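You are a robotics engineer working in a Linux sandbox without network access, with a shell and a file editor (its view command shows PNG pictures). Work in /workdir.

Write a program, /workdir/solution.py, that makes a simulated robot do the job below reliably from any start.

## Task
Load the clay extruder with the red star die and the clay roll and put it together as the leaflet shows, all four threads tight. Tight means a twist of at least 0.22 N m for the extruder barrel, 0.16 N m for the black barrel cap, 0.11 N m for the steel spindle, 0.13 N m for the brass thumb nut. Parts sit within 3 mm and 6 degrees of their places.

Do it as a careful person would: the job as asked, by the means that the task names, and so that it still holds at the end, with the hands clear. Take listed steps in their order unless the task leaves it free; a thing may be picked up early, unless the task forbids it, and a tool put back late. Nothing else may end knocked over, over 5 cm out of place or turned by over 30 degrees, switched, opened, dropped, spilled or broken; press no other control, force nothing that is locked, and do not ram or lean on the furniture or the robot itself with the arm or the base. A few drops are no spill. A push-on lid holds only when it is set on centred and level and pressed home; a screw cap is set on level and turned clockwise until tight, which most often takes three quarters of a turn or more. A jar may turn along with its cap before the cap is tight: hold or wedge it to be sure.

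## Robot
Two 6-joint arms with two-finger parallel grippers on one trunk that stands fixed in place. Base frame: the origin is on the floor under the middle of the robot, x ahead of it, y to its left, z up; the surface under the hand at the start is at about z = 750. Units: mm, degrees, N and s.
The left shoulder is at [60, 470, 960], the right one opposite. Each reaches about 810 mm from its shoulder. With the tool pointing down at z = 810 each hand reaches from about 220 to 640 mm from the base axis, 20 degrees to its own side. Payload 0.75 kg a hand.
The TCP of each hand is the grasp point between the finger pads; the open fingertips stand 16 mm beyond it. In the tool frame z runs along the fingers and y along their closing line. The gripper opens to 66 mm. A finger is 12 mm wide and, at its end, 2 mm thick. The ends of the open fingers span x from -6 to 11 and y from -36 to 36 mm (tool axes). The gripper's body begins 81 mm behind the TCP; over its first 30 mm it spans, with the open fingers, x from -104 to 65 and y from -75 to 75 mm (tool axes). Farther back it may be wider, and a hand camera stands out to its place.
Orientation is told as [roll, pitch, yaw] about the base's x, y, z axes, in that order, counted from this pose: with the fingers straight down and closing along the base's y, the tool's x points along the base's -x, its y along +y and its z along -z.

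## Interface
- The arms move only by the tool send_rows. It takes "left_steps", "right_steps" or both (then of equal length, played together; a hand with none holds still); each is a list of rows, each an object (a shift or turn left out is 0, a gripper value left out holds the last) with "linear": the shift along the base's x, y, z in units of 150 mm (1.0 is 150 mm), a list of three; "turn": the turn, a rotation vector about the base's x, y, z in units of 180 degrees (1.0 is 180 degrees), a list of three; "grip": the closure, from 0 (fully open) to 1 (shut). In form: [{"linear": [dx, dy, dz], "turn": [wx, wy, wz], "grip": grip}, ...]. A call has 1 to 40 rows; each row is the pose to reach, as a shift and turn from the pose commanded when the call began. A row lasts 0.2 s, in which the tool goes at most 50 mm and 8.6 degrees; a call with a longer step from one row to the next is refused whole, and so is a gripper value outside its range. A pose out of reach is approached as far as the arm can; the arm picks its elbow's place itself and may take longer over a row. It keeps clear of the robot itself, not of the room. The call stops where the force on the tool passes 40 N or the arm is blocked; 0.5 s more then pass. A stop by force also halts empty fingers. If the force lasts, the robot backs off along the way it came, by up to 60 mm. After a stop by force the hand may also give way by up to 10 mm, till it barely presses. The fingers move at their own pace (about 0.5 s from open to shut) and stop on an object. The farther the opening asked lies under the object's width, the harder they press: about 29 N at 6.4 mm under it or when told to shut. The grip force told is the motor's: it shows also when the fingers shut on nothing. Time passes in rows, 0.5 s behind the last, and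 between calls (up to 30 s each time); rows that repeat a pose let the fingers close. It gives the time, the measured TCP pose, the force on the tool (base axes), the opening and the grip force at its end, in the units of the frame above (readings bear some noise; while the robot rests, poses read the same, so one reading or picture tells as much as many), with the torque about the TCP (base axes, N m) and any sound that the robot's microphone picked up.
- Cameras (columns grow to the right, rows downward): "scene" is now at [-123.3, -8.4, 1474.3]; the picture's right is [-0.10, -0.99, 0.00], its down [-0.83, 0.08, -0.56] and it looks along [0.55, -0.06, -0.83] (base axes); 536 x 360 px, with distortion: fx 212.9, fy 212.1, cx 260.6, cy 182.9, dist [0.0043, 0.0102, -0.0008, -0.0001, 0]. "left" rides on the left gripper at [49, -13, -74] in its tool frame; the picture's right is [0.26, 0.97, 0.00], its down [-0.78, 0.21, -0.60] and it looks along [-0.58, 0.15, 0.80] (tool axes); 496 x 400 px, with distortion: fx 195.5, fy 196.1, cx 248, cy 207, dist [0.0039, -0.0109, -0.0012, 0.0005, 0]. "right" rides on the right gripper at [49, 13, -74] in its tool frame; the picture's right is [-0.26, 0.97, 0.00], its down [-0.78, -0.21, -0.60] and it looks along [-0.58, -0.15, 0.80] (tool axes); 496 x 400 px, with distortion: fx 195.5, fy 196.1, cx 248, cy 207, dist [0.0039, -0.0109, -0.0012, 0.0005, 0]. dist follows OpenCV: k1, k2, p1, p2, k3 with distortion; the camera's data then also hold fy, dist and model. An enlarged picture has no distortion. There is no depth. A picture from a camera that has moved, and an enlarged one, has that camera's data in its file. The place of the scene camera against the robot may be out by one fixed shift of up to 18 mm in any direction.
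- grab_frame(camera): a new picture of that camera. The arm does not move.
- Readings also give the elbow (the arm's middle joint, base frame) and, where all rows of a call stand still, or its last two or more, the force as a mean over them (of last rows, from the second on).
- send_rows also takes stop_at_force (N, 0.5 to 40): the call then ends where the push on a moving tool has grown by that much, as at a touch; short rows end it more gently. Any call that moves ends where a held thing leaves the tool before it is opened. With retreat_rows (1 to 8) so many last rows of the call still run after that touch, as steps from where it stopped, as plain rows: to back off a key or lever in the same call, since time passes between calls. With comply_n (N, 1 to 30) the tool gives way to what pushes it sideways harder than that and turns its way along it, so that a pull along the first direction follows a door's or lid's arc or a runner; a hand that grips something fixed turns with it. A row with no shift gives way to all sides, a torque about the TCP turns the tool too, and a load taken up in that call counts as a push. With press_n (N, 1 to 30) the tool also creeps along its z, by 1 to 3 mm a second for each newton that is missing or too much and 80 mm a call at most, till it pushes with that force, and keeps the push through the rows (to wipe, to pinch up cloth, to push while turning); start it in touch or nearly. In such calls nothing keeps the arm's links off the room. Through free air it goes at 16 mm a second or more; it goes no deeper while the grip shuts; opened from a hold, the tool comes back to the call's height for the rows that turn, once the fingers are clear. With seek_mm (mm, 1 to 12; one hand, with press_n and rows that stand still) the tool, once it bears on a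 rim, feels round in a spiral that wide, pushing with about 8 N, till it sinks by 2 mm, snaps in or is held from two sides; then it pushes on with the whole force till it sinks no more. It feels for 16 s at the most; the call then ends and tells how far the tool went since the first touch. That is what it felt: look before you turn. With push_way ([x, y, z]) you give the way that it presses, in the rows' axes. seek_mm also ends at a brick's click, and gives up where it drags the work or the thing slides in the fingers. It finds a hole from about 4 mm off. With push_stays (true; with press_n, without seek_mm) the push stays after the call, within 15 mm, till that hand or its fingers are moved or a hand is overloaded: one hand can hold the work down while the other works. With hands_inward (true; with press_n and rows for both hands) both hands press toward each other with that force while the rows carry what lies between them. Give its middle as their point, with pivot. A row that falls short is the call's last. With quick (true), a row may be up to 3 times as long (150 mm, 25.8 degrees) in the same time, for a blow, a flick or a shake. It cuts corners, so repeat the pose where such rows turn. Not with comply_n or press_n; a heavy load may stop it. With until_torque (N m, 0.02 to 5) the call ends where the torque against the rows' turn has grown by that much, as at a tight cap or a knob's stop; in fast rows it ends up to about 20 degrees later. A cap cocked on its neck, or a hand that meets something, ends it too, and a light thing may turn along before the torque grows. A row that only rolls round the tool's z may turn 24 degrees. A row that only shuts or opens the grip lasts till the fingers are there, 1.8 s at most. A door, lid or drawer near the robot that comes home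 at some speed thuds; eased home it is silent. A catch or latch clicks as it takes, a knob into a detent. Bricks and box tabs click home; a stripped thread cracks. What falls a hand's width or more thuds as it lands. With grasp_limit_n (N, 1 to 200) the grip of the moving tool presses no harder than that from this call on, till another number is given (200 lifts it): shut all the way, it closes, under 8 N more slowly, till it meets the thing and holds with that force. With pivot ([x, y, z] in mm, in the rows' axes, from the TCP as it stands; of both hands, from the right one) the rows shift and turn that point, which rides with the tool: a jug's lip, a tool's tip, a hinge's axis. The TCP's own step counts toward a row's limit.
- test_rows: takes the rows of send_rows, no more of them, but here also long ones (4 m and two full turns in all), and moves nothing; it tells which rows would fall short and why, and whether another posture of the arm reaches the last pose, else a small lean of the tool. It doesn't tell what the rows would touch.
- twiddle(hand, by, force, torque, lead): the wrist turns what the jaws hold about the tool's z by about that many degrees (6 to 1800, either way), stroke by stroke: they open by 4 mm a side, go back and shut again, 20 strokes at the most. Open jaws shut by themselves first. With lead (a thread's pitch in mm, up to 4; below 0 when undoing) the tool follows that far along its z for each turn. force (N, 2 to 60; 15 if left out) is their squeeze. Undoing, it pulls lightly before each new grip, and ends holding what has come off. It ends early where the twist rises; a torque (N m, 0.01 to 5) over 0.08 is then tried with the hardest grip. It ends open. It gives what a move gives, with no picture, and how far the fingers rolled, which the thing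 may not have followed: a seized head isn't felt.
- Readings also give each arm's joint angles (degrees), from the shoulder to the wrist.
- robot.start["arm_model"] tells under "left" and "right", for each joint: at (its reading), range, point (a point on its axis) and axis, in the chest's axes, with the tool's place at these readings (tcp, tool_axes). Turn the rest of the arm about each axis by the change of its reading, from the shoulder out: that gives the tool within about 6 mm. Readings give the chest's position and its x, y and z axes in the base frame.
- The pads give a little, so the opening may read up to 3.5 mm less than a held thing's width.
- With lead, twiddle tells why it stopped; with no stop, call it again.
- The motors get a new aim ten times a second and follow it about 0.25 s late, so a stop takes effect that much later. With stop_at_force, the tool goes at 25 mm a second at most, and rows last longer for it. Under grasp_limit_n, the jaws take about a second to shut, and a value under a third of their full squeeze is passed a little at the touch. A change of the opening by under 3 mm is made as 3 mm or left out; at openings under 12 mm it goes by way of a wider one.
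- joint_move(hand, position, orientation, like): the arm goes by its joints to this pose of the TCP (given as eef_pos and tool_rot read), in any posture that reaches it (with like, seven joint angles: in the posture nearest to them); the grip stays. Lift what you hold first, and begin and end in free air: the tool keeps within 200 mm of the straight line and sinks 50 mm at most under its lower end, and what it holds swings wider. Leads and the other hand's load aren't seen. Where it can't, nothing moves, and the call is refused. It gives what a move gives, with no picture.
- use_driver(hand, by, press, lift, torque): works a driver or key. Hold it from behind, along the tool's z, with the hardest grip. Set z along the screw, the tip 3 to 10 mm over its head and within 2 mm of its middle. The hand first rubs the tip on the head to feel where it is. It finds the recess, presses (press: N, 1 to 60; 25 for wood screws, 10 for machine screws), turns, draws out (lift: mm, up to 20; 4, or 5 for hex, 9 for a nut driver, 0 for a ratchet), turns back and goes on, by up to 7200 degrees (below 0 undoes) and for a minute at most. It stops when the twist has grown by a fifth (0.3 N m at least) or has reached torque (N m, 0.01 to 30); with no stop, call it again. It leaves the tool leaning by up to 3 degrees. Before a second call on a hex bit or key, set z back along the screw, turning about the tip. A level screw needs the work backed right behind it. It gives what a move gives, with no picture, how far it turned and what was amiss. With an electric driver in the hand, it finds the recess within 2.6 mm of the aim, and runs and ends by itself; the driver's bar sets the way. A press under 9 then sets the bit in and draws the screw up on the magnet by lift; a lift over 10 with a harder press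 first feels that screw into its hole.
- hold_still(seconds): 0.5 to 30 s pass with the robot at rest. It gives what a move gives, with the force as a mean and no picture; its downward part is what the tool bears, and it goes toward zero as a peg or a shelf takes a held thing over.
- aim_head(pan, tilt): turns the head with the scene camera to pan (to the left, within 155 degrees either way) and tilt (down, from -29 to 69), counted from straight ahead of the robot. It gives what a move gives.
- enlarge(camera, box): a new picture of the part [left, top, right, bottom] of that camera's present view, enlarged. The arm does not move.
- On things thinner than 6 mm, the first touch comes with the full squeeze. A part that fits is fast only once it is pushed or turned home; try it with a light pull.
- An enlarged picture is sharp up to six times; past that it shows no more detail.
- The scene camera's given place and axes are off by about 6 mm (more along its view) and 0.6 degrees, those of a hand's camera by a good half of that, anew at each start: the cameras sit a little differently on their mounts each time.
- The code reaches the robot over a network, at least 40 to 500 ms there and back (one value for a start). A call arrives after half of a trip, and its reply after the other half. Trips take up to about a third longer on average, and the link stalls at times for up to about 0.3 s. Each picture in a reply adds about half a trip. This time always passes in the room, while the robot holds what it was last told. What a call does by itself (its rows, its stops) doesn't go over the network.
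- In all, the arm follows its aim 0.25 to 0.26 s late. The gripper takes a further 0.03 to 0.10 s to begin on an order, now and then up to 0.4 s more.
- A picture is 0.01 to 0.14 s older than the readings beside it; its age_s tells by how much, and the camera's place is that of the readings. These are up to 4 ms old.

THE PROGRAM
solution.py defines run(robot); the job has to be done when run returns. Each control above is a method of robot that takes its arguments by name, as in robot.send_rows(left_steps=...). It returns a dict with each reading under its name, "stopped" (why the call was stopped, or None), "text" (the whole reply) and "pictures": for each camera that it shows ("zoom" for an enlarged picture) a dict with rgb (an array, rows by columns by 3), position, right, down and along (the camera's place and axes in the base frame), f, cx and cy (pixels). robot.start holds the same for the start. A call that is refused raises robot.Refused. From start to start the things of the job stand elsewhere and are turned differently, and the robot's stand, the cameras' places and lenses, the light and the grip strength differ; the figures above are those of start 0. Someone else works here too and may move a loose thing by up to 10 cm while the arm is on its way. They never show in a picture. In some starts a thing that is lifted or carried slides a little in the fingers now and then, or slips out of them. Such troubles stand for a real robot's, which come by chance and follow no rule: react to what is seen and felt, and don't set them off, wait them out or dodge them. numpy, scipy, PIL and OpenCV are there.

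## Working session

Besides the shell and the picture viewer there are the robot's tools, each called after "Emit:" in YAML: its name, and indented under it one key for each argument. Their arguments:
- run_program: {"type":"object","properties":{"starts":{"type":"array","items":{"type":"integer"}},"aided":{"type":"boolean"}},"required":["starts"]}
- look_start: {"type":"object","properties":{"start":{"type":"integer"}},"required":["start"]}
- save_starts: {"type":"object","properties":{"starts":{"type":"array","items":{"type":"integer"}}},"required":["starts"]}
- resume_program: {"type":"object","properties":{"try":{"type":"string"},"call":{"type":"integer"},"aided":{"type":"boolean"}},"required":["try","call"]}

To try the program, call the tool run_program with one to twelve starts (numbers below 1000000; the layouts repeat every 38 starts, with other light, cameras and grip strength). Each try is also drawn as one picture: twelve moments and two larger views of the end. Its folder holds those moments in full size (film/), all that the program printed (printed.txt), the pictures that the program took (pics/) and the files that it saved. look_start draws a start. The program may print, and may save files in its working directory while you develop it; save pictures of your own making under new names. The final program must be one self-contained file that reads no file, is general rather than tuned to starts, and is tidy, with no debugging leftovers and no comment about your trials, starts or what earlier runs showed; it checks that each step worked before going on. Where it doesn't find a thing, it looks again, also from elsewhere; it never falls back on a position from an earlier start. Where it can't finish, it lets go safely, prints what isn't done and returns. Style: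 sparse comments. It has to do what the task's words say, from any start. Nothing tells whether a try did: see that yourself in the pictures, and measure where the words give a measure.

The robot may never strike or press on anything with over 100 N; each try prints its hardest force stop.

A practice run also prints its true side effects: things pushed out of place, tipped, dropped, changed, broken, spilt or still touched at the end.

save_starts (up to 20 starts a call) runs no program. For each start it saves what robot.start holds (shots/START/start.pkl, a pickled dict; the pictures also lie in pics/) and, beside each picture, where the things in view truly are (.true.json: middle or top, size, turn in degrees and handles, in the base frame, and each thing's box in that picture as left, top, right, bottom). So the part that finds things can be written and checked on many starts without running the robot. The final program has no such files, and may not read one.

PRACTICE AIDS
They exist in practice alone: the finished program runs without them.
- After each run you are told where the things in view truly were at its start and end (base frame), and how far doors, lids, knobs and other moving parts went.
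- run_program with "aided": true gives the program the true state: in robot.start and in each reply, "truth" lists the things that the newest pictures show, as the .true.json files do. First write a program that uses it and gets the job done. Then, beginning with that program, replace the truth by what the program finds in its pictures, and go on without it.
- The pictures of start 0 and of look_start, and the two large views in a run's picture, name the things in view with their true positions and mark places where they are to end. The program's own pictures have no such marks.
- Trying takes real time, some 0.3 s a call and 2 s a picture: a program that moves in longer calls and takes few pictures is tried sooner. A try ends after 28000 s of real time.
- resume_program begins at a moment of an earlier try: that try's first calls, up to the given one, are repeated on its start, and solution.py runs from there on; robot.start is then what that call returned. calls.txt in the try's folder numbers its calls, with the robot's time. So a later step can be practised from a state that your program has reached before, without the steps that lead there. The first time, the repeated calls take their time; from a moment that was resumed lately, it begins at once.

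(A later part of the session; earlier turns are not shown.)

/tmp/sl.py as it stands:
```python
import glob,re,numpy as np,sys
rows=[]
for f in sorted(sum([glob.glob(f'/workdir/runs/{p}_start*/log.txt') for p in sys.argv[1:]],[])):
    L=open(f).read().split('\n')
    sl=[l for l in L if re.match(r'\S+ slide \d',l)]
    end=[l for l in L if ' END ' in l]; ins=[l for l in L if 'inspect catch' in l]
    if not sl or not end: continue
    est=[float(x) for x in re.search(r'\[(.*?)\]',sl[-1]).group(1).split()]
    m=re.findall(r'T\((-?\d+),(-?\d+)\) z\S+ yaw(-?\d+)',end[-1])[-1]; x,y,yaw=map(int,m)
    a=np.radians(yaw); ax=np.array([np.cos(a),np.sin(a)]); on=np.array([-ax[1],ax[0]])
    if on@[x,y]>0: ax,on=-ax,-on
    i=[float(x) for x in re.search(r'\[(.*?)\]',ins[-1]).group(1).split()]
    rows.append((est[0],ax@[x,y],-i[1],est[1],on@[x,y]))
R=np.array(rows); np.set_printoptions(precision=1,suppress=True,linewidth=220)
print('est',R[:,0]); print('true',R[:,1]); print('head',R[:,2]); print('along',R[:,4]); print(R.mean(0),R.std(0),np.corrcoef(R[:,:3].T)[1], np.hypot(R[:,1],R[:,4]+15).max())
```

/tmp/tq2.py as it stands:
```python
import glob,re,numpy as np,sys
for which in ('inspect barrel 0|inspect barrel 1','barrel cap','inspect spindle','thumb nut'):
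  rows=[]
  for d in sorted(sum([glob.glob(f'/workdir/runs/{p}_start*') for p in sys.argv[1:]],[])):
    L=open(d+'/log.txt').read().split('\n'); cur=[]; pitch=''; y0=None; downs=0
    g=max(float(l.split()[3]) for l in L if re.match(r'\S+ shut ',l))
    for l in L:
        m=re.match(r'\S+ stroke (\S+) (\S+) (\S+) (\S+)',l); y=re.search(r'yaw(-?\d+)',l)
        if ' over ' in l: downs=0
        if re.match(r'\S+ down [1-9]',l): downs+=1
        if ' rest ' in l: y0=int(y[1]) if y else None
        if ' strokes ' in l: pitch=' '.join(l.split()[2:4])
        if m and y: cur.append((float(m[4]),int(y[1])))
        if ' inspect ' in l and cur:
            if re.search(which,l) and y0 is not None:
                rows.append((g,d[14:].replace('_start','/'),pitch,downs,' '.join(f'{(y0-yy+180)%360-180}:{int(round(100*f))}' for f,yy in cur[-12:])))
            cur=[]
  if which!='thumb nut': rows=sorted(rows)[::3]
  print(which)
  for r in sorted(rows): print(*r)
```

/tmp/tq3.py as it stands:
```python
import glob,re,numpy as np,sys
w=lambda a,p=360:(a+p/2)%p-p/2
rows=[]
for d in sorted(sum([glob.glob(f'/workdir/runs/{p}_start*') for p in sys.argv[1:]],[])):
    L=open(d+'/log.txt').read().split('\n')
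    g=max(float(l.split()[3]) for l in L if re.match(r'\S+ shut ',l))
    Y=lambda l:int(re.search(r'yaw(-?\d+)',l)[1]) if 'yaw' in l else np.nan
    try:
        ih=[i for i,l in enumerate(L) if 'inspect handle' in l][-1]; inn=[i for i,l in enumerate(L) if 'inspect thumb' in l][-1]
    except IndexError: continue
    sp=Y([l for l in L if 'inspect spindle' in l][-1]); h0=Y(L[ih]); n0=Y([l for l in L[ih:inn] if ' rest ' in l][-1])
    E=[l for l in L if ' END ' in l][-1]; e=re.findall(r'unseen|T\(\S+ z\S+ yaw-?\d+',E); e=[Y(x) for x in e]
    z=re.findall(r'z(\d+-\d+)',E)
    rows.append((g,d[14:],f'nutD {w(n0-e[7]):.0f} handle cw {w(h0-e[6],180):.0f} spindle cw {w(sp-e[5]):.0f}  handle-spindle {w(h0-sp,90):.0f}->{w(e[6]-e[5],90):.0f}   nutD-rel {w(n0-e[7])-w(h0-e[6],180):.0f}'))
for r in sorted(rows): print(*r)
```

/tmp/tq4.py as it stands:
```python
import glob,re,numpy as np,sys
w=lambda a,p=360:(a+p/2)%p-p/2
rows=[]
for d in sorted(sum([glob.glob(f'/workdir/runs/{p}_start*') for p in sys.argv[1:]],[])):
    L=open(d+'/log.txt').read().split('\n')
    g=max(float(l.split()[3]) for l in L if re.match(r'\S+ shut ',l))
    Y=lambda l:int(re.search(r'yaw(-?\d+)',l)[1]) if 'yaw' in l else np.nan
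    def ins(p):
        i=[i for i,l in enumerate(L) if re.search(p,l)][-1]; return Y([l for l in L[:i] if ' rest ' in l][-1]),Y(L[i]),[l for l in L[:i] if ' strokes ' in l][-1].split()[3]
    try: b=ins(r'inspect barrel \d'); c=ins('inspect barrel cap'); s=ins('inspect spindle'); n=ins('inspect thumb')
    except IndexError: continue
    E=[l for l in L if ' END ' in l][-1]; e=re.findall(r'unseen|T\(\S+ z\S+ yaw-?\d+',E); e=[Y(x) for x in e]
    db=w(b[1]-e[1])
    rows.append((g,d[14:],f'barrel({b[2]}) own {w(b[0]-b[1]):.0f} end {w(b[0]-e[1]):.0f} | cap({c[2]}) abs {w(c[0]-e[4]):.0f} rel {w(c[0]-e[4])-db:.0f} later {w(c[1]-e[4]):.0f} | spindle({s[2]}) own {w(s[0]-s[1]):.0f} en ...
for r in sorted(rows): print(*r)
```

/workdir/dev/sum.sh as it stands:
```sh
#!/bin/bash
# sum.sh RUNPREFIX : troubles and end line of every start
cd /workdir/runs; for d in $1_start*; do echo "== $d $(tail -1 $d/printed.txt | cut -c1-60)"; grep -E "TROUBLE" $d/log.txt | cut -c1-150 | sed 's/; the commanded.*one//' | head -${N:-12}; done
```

Emit:
run_program:
  starts: [130,49,127,48,92,41,76,82,85,91]
  aided: true

```text
start 130: the program ran to its end; ended at 1605 s after 1025 calls; force stops 0; side effects: none; picture: runs/046_start130/film.png
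truly, at the start (base frame, mm): extruder stand middle [600.0, 30.0, 797.0], turned -90.0 degrees; red star die middle [366.0, 251.0, 760.0], turned 138.0 degrees; red clay roll middle [501.0, 336.0, 788.0], turned 102.0 degrees; brass piston middle [649.0, 194.0, 772.0], turned -16.0 degrees; orange handle bar middle [412.0, -206.0, 766.0], turned 163.0 degrees; white catch slide middle [460.0, 84.0, 768.0], turned -22.0 degrees; extruder barrel middle [610.0, 253.0, 783.0], turned -90.0 degrees; black barrel cap middle [514.0, -106.0, 780.0], turned -69.0 degrees; steel spindle middle [726.0, -267.0, 765.0], turned 105.0 degrees; brass thumb nut middle [368.0, -2.0, 762.0], turned -91.0 degrees; blue round die middle [445.0, 190.0, 769.0], turned -90.0 degrees; yellow square die middle [445.0, 340.0, 769.0], turned -90.0 degrees; extruder ware board middle [540.0, 30.0, 763.0], turned -90.0 degrees
truly, at the end (base frame, mm): extruder stand middle [588.0, 10.0, 797.0], turned -105.0 degrees; orange handle bar middle [588.0, 10.0, 979.0], turned -113.0 degrees; white catch slide middle [573.0, 15.0, 780.0], turned 73.0 degrees; extruder barrel middle [588.0, 10.0, 868.0], turned 83.0 degrees; black barrel cap middle [588.0, 10.0, 923.0], turned -75.0 degrees; steel spindle middle [588.0, 10.0, 960.0], turned 158.0 degrees; brass thumb nut middle [588.0, 10.0, 991.0], turned 21.0 degrees; yellow square die middle [452.0, 334.0, 769.0], turned -90.0 degrees; blue round die middle [452.0, 184.0, 769.0], turned -90.0 degrees
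Setback: the spindle is not where it should be.
The extruder is loaded and put together.

start 49: the program ran to its end; ended at 1532 s after 943 calls; force stops 0; side effects: none; picture: runs/046_start49/film.png
truly, at the start (base frame, mm): extruder stand middle [442.0, -337.0, 797.0], turned -169.0 degrees; red star die middle [458.0, 114.0, 769.0], turned 125.0 degrees; red clay roll middle [274.0, -90.0, 788.0], turned 94.0 degrees; brass piston middle [405.0, 185.0, 772.0], turned -35.0 degrees; orange handle bar middle [312.0, -177.0, 766.0], turned -77.0 degrees; white catch slide middle [344.0, 45.0, 768.0], turned -152.0 degrees; extruder barrel middle [545.0, 257.0, 783.0], turned 90.0 degrees; black barrel cap middle [485.0, -217.0, 780.0], turned -106.0 degrees; steel spindle middle [375.0, -151.0, 775.0], turned 139.0 degrees; brass thumb nut middle [376.0, -222.0, 766.0], turned -6.0 degrees; extruder ware board middle [428.0, -21.0, 763.0], turned -89.0 degrees; blue round die middle [331.0, 138.0, 769.0], turned -89.0 degrees; yellow square die middle [330.0, 288.0, 769.0], turned -89.0 degrees; extruder leaflet middle [727.0, 17.0, 883.0], turned -95.0 degrees
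truly, at the end (base frame, mm): extruder stand middle [443.0, -336.0, 797.0], turned -170.0 degrees; red star die middle [443.0, -336.0, 835.0], turned -48.0 degrees; red clay roll middle [442.0, -336.0, 872.0], turned 56.0 degrees; brass piston middle [442.0, -336.0, 912.0], turned 79.0 degrees; orange handle bar middle [443.0, -336.0, 979.0], turned -158.0 degrees; white catch slide middle [440.0, -322.0, 780.0], turned 10.0 degrees; extruder barrel middle [443.0, -336.0, 868.0], turned -133.0 degrees; black barrel cap middle [443.0, -336.0, 923.0], turned -123.0 degrees; steel spindle middle [443.0, -336.0, 960.0], turned -160.0 degrees; brass thumb nut middle [443.0, -336.0, 991.0], turned -35.0 degrees; yellow square die middle [330.0, 288.0, 769.0], turned -89.0 degrees; blue round die middle [332.0, 138.0, 769.0], turned -89.0 degrees
Setback: the piston is not where it was.
Setback: the spindle is not between the fingers.
Setback: the thumb nut is not between the fingers.
The extruder is loaded and put together.

start 127: the program ran to its end; ended at 1371 s after 920 calls; force stops 0; side effects: none; picture: runs/046_start127/film.png
truly, at the start (base frame, mm): extruder stand middle [514.0, 102.0, 797.0], turned -73.0 degrees; red star die middle [445.0, 347.0, 769.0], turned -68.0 degrees; red clay roll middle [457.0, -95.0, 788.0], turned 14.0 degrees; brass piston middle [340.0, 249.0, 772.0], turned -41.0 degrees; orange handle bar middle [437.0, -291.0, 766.0], turned 162.0 degrees; white catch slide middle [360.0, -40.0, 768.0], turned -94.0 degrees; extruder barrel middle [517.0, 365.0, 783.0], turned 100.0 degrees; black barrel cap middle [388.0, -127.0, 780.0], turned 175.0 degrees; steel spindle middle [584.0, -288.0, 775.0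], turned -19.0 degrees; brass thumb nut middle [475.0, -157.0, 766.0], turned -70.0 degrees; blue round die middle [345.0, 190.0, 769.0], turned -90.0 degrees; yellow square die middle [345.0, 340.0, 769.0], turned -90.0 degrees; extruder ware board middle [440.0, 30.0, 763.0], turned -90.0 degrees
truly, at the end (base frame, mm): extruder stand middle [515.0, 101.0, 797.0], turned -74.0 degrees; orange handle bar middle [515.0, 101.0, 979.0], turned -10.0 degrees; white catch slide middle [501.0, 97.0, 780.0], turned 106.0 degrees; extruder barrel middle [515.0, 101.0, 868.0], turned 165.0 degrees; black barrel cap middle [515.0, 101.0, 923.0], turned -174.0 degrees; steel spindle middle [515.0, 101.0, 960.0], turned -105.0 degrees; brass thumb nut middle [515.0, 101.0, 991.0], turned -30.0 degrees; yellow square die middle [346.0, 340.0, 769.0], turned -90.0 degrees; blue round die middle [346.0, 190.0, 769.0], turned -90.0 degrees
The extruder is loaded and put together.

start 48: the program ran to its end; ended at 1102 s after 754 calls; force stops 0; side effects: none; picture: runs/046_start48/film.png
truly, at the start (base frame, mm): extruder stand middle [500.0, -70.0, 797.0], turned -90.0 degrees; red star die middle [379.0, 36.0, 769.0], turned 168.0 degrees; red clay roll middle [428.0, 249.0, 788.0], turned -68.0 degrees; brass piston middle [267.0, 82.0, 767.0], turned -166.0 degrees; orange handle bar middle [302.0, -341.0, 766.0], turned 43.0 degrees; white catch slide middle [367.0, -60.0, 768.0], turned 160.0 degrees; extruder barrel middle [534.0, 201.0, 783.0], turned 169.0 degrees; black barrel cap middle [447.0, -388.0, 780.0], turned 62.0 degrees; steel spindle middle [497.0, -199.0, 775.0], turned -101.0 degrees; brass thumb nut middle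 [369.0, -171.0, 766.0], turned -88.0 degrees; blue round die middle [345.0, 90.0, 769.0], turned -90.0 degrees; yellow square die middle [345.0, 240.0, 769.0], turned -90.0 degrees; extruder ware board middle [440.0, -70.0, 763.0], turned -90.0 degrees
truly, at the end (base frame, mm): extruder stand middle [499.0, -70.0, 797.0], turned -90.0 degrees; red star die middle [498.0, -70.0, 835.0], turned 150.0 degrees; red clay roll middle [499.0, -70.0, 872.0], turned 119.0 degrees; orange handle bar middle [302.0, -341.0, 766.0], turned 43.0 degrees; white catch slide middle [367.0, -60.0, 768.0], turned 160.0 degrees; extruder barrel middle [499.0, -70.0, 868.0], turned 159.0 degrees; black barrel cap middle [499.0, -70.0, 923.0], turned 87.0 degrees; brass thumb nut middle [369.0, -171.0, 766.0], turned -88.0 degrees; yellow square die middle [345.0, 240.0, 769.0], turned -90.0 degrees
Setback: the left arm: stopped (left hand): the held thing left the tool; the commanded pose is now the measured one.
Setback: the fingers missed the piston.
Setback: the right arm: stopped (right hand): the held thing left the tool; the commanded pose is now the measured one.
Setback: the spindle is not where it should be.
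Setback: the spindle is not where it should be.
Setback: the spindle is not where it should be.
Setback: the spindle is not where it should be.
Setback: the spindle is not where it should be.
Setback: the spindle is not where it should be.
Setback: the spindle is not where it should be.
Setback: the spindle is not where it should be.
Stopped, because the spindle is not where it should be. Not done: spindle, handle bar, thumb nut, catch slide.

start 92: the program ran to its end; ended at 1890 s after 923 calls; force stops 0; side effects: none; picture: runs/046_start92/film.png
truly, at the start (base frame, mm): extruder stand middle [600.0, 30.0, 797.0], turned -90.0 degrees; red star die middle [366.0, 251.0, 760.0], turned 138.0 degrees; red clay roll middle [501.0, 336.0, 788.0], turned 102.0 degrees; brass piston middle [649.0, 194.0, 772.0], turned -16.0 degrees; orange handle bar middle [412.0, -206.0, 766.0], turned 163.0 degrees; white catch slide middle [460.0, 84.0, 768.0], turned -22.0 degrees; extruder barrel middle [610.0, 253.0, 783.0], turned -90.0 degrees; black barrel cap middle [514.0, -106.0, 780.0], turned -69.0 degrees; steel spindle middle [726.0, -267.0, 765.0], turned 105.0 degrees; brass thumb nut middle [368.0, -2.0, 762.0], turned -91.0 degrees; blue round die middle [445.0, 190.0, 769.0], turned -90.0 degrees; yellow square die middle [445.0, 340.0, 769.0], turned -90.0 degrees; extruder ware board middle [540.0, 30.0, 763.0], turned -90.0 degrees
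truly, at the end (base frame, mm): extruder stand middle [604.0, 25.0, 797.0], turned -90.0 degrees; orange handle bar middle [605.0, 25.0, 979.0], turned -162.0 degrees; white catch slide middle [590.0, 24.0, 780.0], turned 89.0 degrees; extruder barrel middle [604.0, 25.0, 868.0], turned 98.0 degrees; black barrel cap middle [604.0, 25.0, 923.0], turned -32.0 degrees; steel spindle middle [604.0, 25.0, 960.0], turned 109.0 degrees; brass thumb nut middle [604.0, 25.0, 991.0], turned 9.0 degrees; yellow square die middle [447.0, 339.0, 769.0], turned -90.0 degrees; blue round die middle [447.0, 189.0, 769.0], turned -90.0 degrees
The extruder is loaded and put together.

start 41: the program ran to its end; ended at 1249 s after 853 calls; force stops 0; side effects: none; picture: runs/046_start41/film.png
truly, at the start (base frame, mm): extruder stand middle [500.0, 130.0, 797.0], turned -90.0 degrees; red star die middle [559.0, 427.0, 769.0], turned -148.0 degrees; red clay roll middle [554.0, 364.0, 788.0], turned -116.0 degrees; brass piston middle [356.0, 366.0, 772.0], turned -43.0 degrees; orange handle bar middle [491.0, -115.0, 766.0], turned -93.0 degrees; white catch slide middle [361.0, 194.0, 768.0], turned 153.0 degrees; extruder barrel middle [537.0, 256.0, 783.0], turned -128.0 degrees; black barrel cap middle [284.0, 39.0, 780.0], turned -122.0 degrees; steel spindle middle [424.0, -179.0, 775.0], turned 121.0 degrees; brass thumb nut middle [461.0, 5.0, 766.0], turned 81.0 degrees; extruder ware board middle [440.0, 130.0, 763.0], turned -90.0 degrees; yellow square die middle [345.0, 440.0, 769.0], turned -90.0 degrees; blue round die middle [345.0, 290.0, 769.0], turned -90.0 degrees
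truly, at the end (base frame, mm): extruder stand middle [501.0, 130.0, 797.0], turned -90.0 degrees; orange handle bar middle [501.0, 130.0, 979.0], turned -27.0 degrees; white catch slide middle [486.0, 129.0, 780.0], turned 90.0 degrees; extruder barrel middle [501.0, 130.0, 868.0], turned 125.0 degrees; black barrel cap middle [501.0, 130.0, 923.0], turned -108.0 degrees; steel spindle middle [501.0, 130.0, 960.0], turned -121.0 degrees; brass thumb nut middle [501.0, 130.0, 991.0], turned 83.0 degrees; yellow square die middle [345.0, 440.0, 769.0], turned -90.0 degrees; blue round die middle [345.0, 290.0, 769.0], turned -90.0 degrees
The extruder is loaded and put together.

start 76: the program ran to its end; ended at 1358 s after 905 calls; force stops 0; side effects: none; picture: runs/046_start76/film.png
truly, at the start (base frame, mm): extruder stand middle [500.0, 30.0, 797.0], turned -90.0 degrees; red star die middle [268.0, 109.0, 760.0], turned 124.0 degrees; red clay roll middle [421.0, 201.0, 788.0], turned 33.0 degrees; brass piston middle [267.0, 322.0, 767.0], turned -178.0 degrees; orange handle bar middle [378.0, -221.0, 766.0], turned 76.0 degrees; white catch slide middle [351.0, -46.0, 768.0], turned -105.0 degrees; extruder barrel middle [486.0, 363.0, 783.0], turned -162.0 degrees; black barrel cap middle [472.0, -307.0, 780.0], turned -117.0 degrees; steel spindle middle [299.0, -248.0, 775.0], turned 30.0 degrees; brass thumb nut middle [478.0, -207.0, 766.0], turned -12.0 degrees; blue round die middle [345.0, 190.0, 769.0], turned -90.0 degrees; yellow square die middle [345.0, 340.0, 769.0], turned -90.0 degrees; extruder ware board middle [440.0, 30.0, 763.0], turned -90.0 degrees
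truly, at the end (base frame, mm): extruder stand middle [499.0, 31.0, 797.0], turned -91.0 degrees; orange handle bar middle [499.0, 31.0, 979.0], turned 91.0 degrees; white catch slide middle [484.0, 30.0, 780.0], turned 90.0 degrees; extruder barrel middle [499.0, 31.0, 868.0], turned 141.0 degrees; black barrel cap middle [499.0, 31.0, 923.0], turned 165.0 degrees; steel spindle middle [499.0, 31.0, 960.0], turned -89.0 degrees; brass thumb nut middle [499.0, 31.0, 991.0], turned 93.0 degrees; yellow square die middle [345.0, 340.0, 769.0], turned -90.0 degrees; blue round die middle [345.0, 190.0, 769.0], turned -90.0 degrees
The extruder is loaded and put together.

start 82: the program ran to its end; ended at 1515 s after 904 calls; force stops 0; side effects: none; picture: runs/046_start82/film.png
truly, at the start (base frame, mm): extruder stand middle [500.0, 30.0, 797.0], turned -90.0 degrees; red star die middle [555.0, 256.0, 769.0], turned 133.0 degrees; red clay roll middle [527.0, 339.0, 788.0], turned 54.0 degrees; brass piston middle [425.0, 150.0, 772.0], turned 0.0 degrees; orange handle bar middle [365.0, -136.0, 766.0], turned 69.0 degrees; white catch slide middle [323.0, 93.0, 768.0], turned 59.0 degrees; extruder barrel middle [506.0, 156.0, 783.0], turned 6.0 degrees; black barrel cap middle [564.0, -93.0, 780.0], turned -175.0 degrees; steel spindle middle [298.0, -268.0, 775.0], turned -19.0 degrees; brass thumb nut middle [598.0, -231.0, 766.0], turned -148.0 degrees; extruder ware board middle [440.0, 30.0, 763.0], turned -90.0 degrees; blue round die middle [345.0, 190.0, 769.0], turned -90.0 degrees; yellow square die middle [345.0, 340.0, 769.0], turned -90.0 degrees; extruder leaflet middle [711.0, 33.0, 883.0], turned -91.0 degrees
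truly, at the end (base frame, mm): extruder stand middle [501.0, 32.0, 797.0], turned -91.0 degrees; orange handle bar middle [501.0, 32.0, 979.0], turned 57.0 degrees; white catch slide middle [486.0, 34.0, 780.0], turned -91.0 degrees; extruder barrel middle [501.0, 32.0, 868.0], turned 95.0 degrees; black barrel cap middle [501.0, 32.0, 923.0], turned 145.0 degrees; steel spindle middle [501.0, 32.0, 960.0], turned -121.0 degrees; brass thumb nut middle [501.0, 32.0, 991.0], turned 174.0 degrees; yellow square die middle [346.0, 340.0, 769.0], turned -90.0 degrees; blue round die middle [346.0, 190.0, 769.0], turned -90.0 degrees
The extruder is loaded and put together.

start 85: the program ran to its end; ended at 1834 s after 921 calls; force stops 0; side effects: none; picture: runs/046_start85/film.png
truly, at the start (base frame, mm): extruder stand middle [550.0, 80.0, 797.0], turned -90.0 degrees; red star die middle [463.0, 338.0, 769.0], turned 107.0 degrees; red clay roll middle [588.0, -58.0, 788.0], turned -47.0 degrees; brass piston middle [360.0, 329.0, 772.0], turned -102.0 degrees; orange handle bar middle [614.0, -276.0, 766.0], turned 54.0 degrees; white catch slide middle [376.0, 4.0, 768.0], turned 115.0 degrees; extruder barrel middle [479.0, 422.0, 783.0], turned -34.0 degrees; black barrel cap middle [338.0, -198.0, 780.0], turned -152.0 degrees; steel spindle middle [526.0, -151.0, 775.0], turned -37.0 degrees; brass thumb nut middle [468.0, -208.0, 766.0], turned 7.0 degrees; blue round die middle [395.0, 240.0, 769.0], turned -90.0 degrees; extruder ware board middle [490.0, 80.0, 763.0], turned -90.0 degrees; yellow square die middle [395.0, 390.0, 769.0], turned -90.0 degrees
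truly, at the end (base frame, mm): extruder stand middle [550.0, 80.0, 797.0], turned -90.0 degrees; orange handle bar middle [550.0, 80.0, 979.0], turned -12.0 degrees; white catch slide middle [536.0, 79.0, 780.0], turned 90.0 degrees; extruder barrel middle [550.0, 80.0, 868.0], turned 102.0 degrees; black barrel cap middle [550.0, 80.0, 923.0], turned -98.0 degrees; steel spindle middle [550.0, 80.0, 960.0], turned -103.0 degrees; brass thumb nut middle [550.0, 80.0, 991.0], turned 80.0 degrees; yellow square die middle [395.0, 390.0, 769.0], turned -90.0 degrees; blue round die middle [395.0, 240.0, 769.0], turned -90.0 degrees
Setback: the piston is not where it was.
The extruder is loaded and put together.

start 91: the program ran to its end; ended at 1341 s after 854 calls; force stops 0; side effects: none; picture: runs/046_start91/film.png
truly, at the start (base frame, mm): extruder stand middle [550.0, 80.0, 797.0], turned -90.0 degrees; red star die middle [557.0, 335.0, 769.0], turned -95.0 degrees; red clay roll middle [566.0, 281.0, 788.0], turned 14.0 degrees; brass piston middle [311.0, 356.0, 762.0], turned 28.0 degrees; orange handle bar middle [353.0, -139.0, 766.0], turned -113.0 degrees; white catch slide middle [404.0, 24.0, 768.0], turned 111.0 degrees; extruder barrel middle [569.0, 219.0, 783.0], turned 45.0 degrees; black barrel cap middle [521.0, -134.0, 780.0], turned -26.0 degrees; steel spindle middle [441.0, -186.0, 775.0], turned 49.0 degrees; brass thumb nut middle [311.0, -2.0, 756.0], turned 106.0 degrees; blue round die middle [395.0, 240.0, 769.0], turned -90.0 degrees; extruder ware board middle [490.0, 80.0, 763.0], turned -90.0 degrees; yellow square die middle [395.0, 390.0, 769.0], turned -90.0 degrees
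truly, at the end (base frame, mm): extruder stand middle [550.0, 81.0, 797.0], turned -90.0 degrees; orange handle bar middle [550.0, 81.0, 979.0], turned -60.0 degrees; white catch slide middle [535.0, 81.0, 780.0], turned 88.0 degrees; extruder barrel middle [550.0, 81.0, 868.0], turned 163.0 degrees; black barrel cap middle [550.0, 81.0, 923.0], turned -92.0 degrees; steel spindle middle [550.0, 81.0, 960.0], turned -154.0 degrees; brass thumb nut middle [550.0, 81.0, 991.0], turned 23.0 degrees; yellow square die middle [395.0, 390.0, 769.0], turned -90.0 degrees; blue round die middle [395.0, 240.0, 769.0], turned -90.0 degrees
The extruder is loaded and put together.
```

```bash
cd /workdir/dev; ./sum.sh 046; python3 /tmp/sl.py 046; python3 /tmp/tq2.py 046 | sed -n '/inspect spindle/,$p'; python3 /tmp/tq3.py 046;  python3 /tmp/tq4.py 046
```

```text
== 046_start127 The extruder is loaded and put together.
== 046_start130 The extruder is loaded and put together.
616|973 TROUBLE the spindle is not where it should be screw/find_axis Trouble
== 046_start41 The extruder is loaded and put together.
== 046_start48 Stopped, because the spindle is not where it should be. Not 
268|415 TROUBLE the left arm: stopped (left hand): the held thing left the tool put_in/bring/find_axis/vie
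364|528 TROUBLE the fingers missed the piston fetch/pick Trouble
543|794 TROUBLE the right arm: stopped (right hand): the held thing left the tool put_in/bring/find_axis/v
624|922 TROUBLE the spindle is not where it should be screw/find_axis Trouble
640|943 TROUBLE the spindle is not where it should be screw/find_axis Trouble
657|969 TROUBLE the spindle is not where it should be screw/find_axis Trouble
674|994 TROUBLE the spindle is not where it should be screw/find_axis Trouble
690|1015 TROUBLE the spindle is not where it should be screw/find_axis Trouble
706|1037 TROUBLE the spindle is not where it should be screw/find_axis Trouble
723|1061 TROUBLE the spindle is not where it should be screw/find_axis Trouble
740|1087 TROUBLE the spindle is not where it should be screw/find_axis Trouble
== 046_start49 The extruder is loaded and put together.
331|498 TROUBLE the piston is not where it was fetch/pick/sight Trouble
613|999 TROUBLE the spindle is not between the fingers screw Trouble
808|1366 TROUBLE the thumb nut is not between the fingers screw Trouble
== 046_start76 The extruder is loaded and put together.
== 046_start82 The extruder is loaded and put together.
== 046_start85 The extruder is loaded and put together.
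306|544 TROUBLE the piston is not where it was fetch/pick/sight Trouble
== 046_start91 The extruder is loaded and put together.
== 046_start92 The extruder is loaded and put together.
est [ 0.9  3.5  0.2  0.9 -1.8 -1.7  1.9  1.9  2.1]
true [-0.  -0.4  1.   0.5  1.  -1.7  1.   0.5  1.2]
head [-0. -0. -0. -0. -0. -1. -0. -0. -0.]
along [-14.6 -15.8 -15.  -14.3 -15.  -15.  -14.  -15.  -14. ]
[  0.9   0.3  -0.1 -12.8 -14.7] [1.7 0.9 0.3 3.2 0.6] [0.2 1.  0.8] 1.7382154047720706
inspect spindle
21.4 046/49 right 15 1 -23:0 -13:4 -3:9 3:10 8:18 15:29 15:29 15:18 15:28 15:19 15:22 15:14
26.5 046/92 left -90 0 -25:-3 -15:4 -5:6 1:11 1:2 1:22 1:18 1:18 2:15 2:15
30.7 046/76 left -40 0 -26:5 -16:14 -6:21 0:24 0:4 0:33 0:23 0:19
thumb nut
21.4 046/49 right 15 0 -7:22 -7:22 -6:4 -6:21 3:13 4:25 4:16 4:18 4:25 4:25 5:22 5:22
22.5 046/130 left -52 1 7:16 7:9 7:4 7:7 7:14 8:13 8:14 8:18 8:9 8:11 9:6 9:5
23.4 046/127 left -40 0 -15:-5 -5:0 3:14 9:19 10:14 10:11 10:22 10:8 11:8 11:12 11:-1 12:2
26.5 046/92 left -52 0 6:-6 16:8 25:15 27:23 28:8 28:4 29:20 29:13 29:11 29:7 29:8 29:10
28.5 046/41 left -28 0 6:17 6:3 6:9 6:9 6:10 7:13 7:5 7:21 7:9 8:12 8:13 8:16
29.6 046/85 left -40 0 -20:-6 -11:4 -2:9 3:7 9:18 10:25 10:17 11:21 11:21 12:20 12:19 13:23
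30.7 046/76 left -40 0 12:-6 20:12 24:25 24:9 24:21 24:9 24:18 24:9 25:9 25:14 25:8 25:13
33.2 046/82 left -40 0 -31:1 -21:-2 -11:-2 -1:3 8:17 13:26 13:17 13:26 14:20 14:18 15:9 15:22
33.8 046/91 left -40 0 -23:5 -14:-1 -3:-4 7:0 17:-2 27:9 36:30 41:32 42:20 42:20 43:22 43:26
21.4 046_start49 nutD 5 handle cw 0 spindle cw 1  handle-spindle 1->2   nutD-rel 5
22.5 046_start130 nutD 8 handle cw 0 spindle cw -1  handle-spindle 0->-1   nutD-rel 8
23.4 046_start127 nutD 11 handle cw -5 spindle cw 1  handle-spindle -1->5   nutD-rel 16
26.5 046_start92 nutD 29 handle cw 2 spindle cw -1  handle-spindle 2->-1   nutD-rel 27
28.5 046_start41 nutD 8 handle cw -2 spindle cw 0  handle-spindle 2->4   nutD-rel 10
29.6 046_start85 nutD 12 handle cw 1 spindle cw 0  handle-spindle 2->1   nutD-rel 11
30.7 046_start76 nutD 25 handle cw -1 spindle cw 0  handle-spindle -1->0   nutD-rel 26
33.2 046_start82 nutD 15 handle cw 4 spindle cw 0  handle-spindle 2->-2   nutD-rel 11
33.8 046_start91 nutD 43 handle cw -4 spindle cw 0  handle-spindle 0->4   nutD-rel 47
21.4 046_start49 barrel(0) own 6 end 15 | cap(0) abs 10 rel 1 later 2 | spindle(15) own 15 end 16 | nut(15) 5
22.5 046_start130 barrel(-40) own 6 end 28 | cap(-90) abs 37 rel 15 later 16 | spindle(-52) own 18 end 17 | nut(-52) 8
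23.4 046_start127 barrel(-15) own 7 end 16 | cap(-28) abs 11 rel 2 later 0 | spindle(-40) own 0 end 1 | nut(-40) 11
26.5 046_start92 barrel(-40) own 7 end 13 | cap(-90) abs 6 rel 0 later 0 | spindle(-90) own 2 end 1 | nut(-52) 29
28.5 046_start41 barrel(0) own 5 end 15 | cap(-15) abs 9 rel -1 later 0 | spindle(-28) own 0 end 0 | nut(-28) 8
29.6 046_start85 barrel(-28) own 7 end 17 | cap(-40) abs 9 rel -1 later -1 | spindle(-40) own 0 end 0 | nut(-40) 12
30.7 046_start76 barrel(-28) own 9 end 18 | cap(-40) abs 9 rel 0 later 0 | spindle(-40) own 0 end 0 | nut(-40) 25
33.2 046_start82 barrel(-28) own 8 end 18 | cap(-40) abs 10 rel 0 later 1 | spindle(-40) own 0 end 0 | nut(-40) 15
33.8 046_start91 barrel(-28) own 9 end 17 | cap(-40) abs 8 rel 0 later 1 | spindle(-40) own 1 end 1 | nut(-40) 43
```

```bash
cd /workdir; ls runs | tail -30; wc -l dev/src/*.py
```

```text
039_start50
039_start52
039_start92
039_start94
039_start95
040_start81
040_start83
040_start89
040_start93
041_start121
041_start127
041_start132
041_start87
042_start127
043_start130
043_start49
044_start132
044_start87
045_start132
045_start87
046_start127
046_start130
046_start41
046_start48
046_start49
046_start76
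046_start82
046_start85
046_start91
046_start92
   158 dev/src/00_core.py
   317 dev/src/10_robot.py
   184 dev/src/20_board.py
   266 dev/src/30_shapes.py
   106 dev/src/40_parts.py
   181 dev/src/50_room.py
   173 dev/src/60_survey.py
   415 dev/src/70_hands.py
   497 dev/src/80_job.py
  2297 total
```

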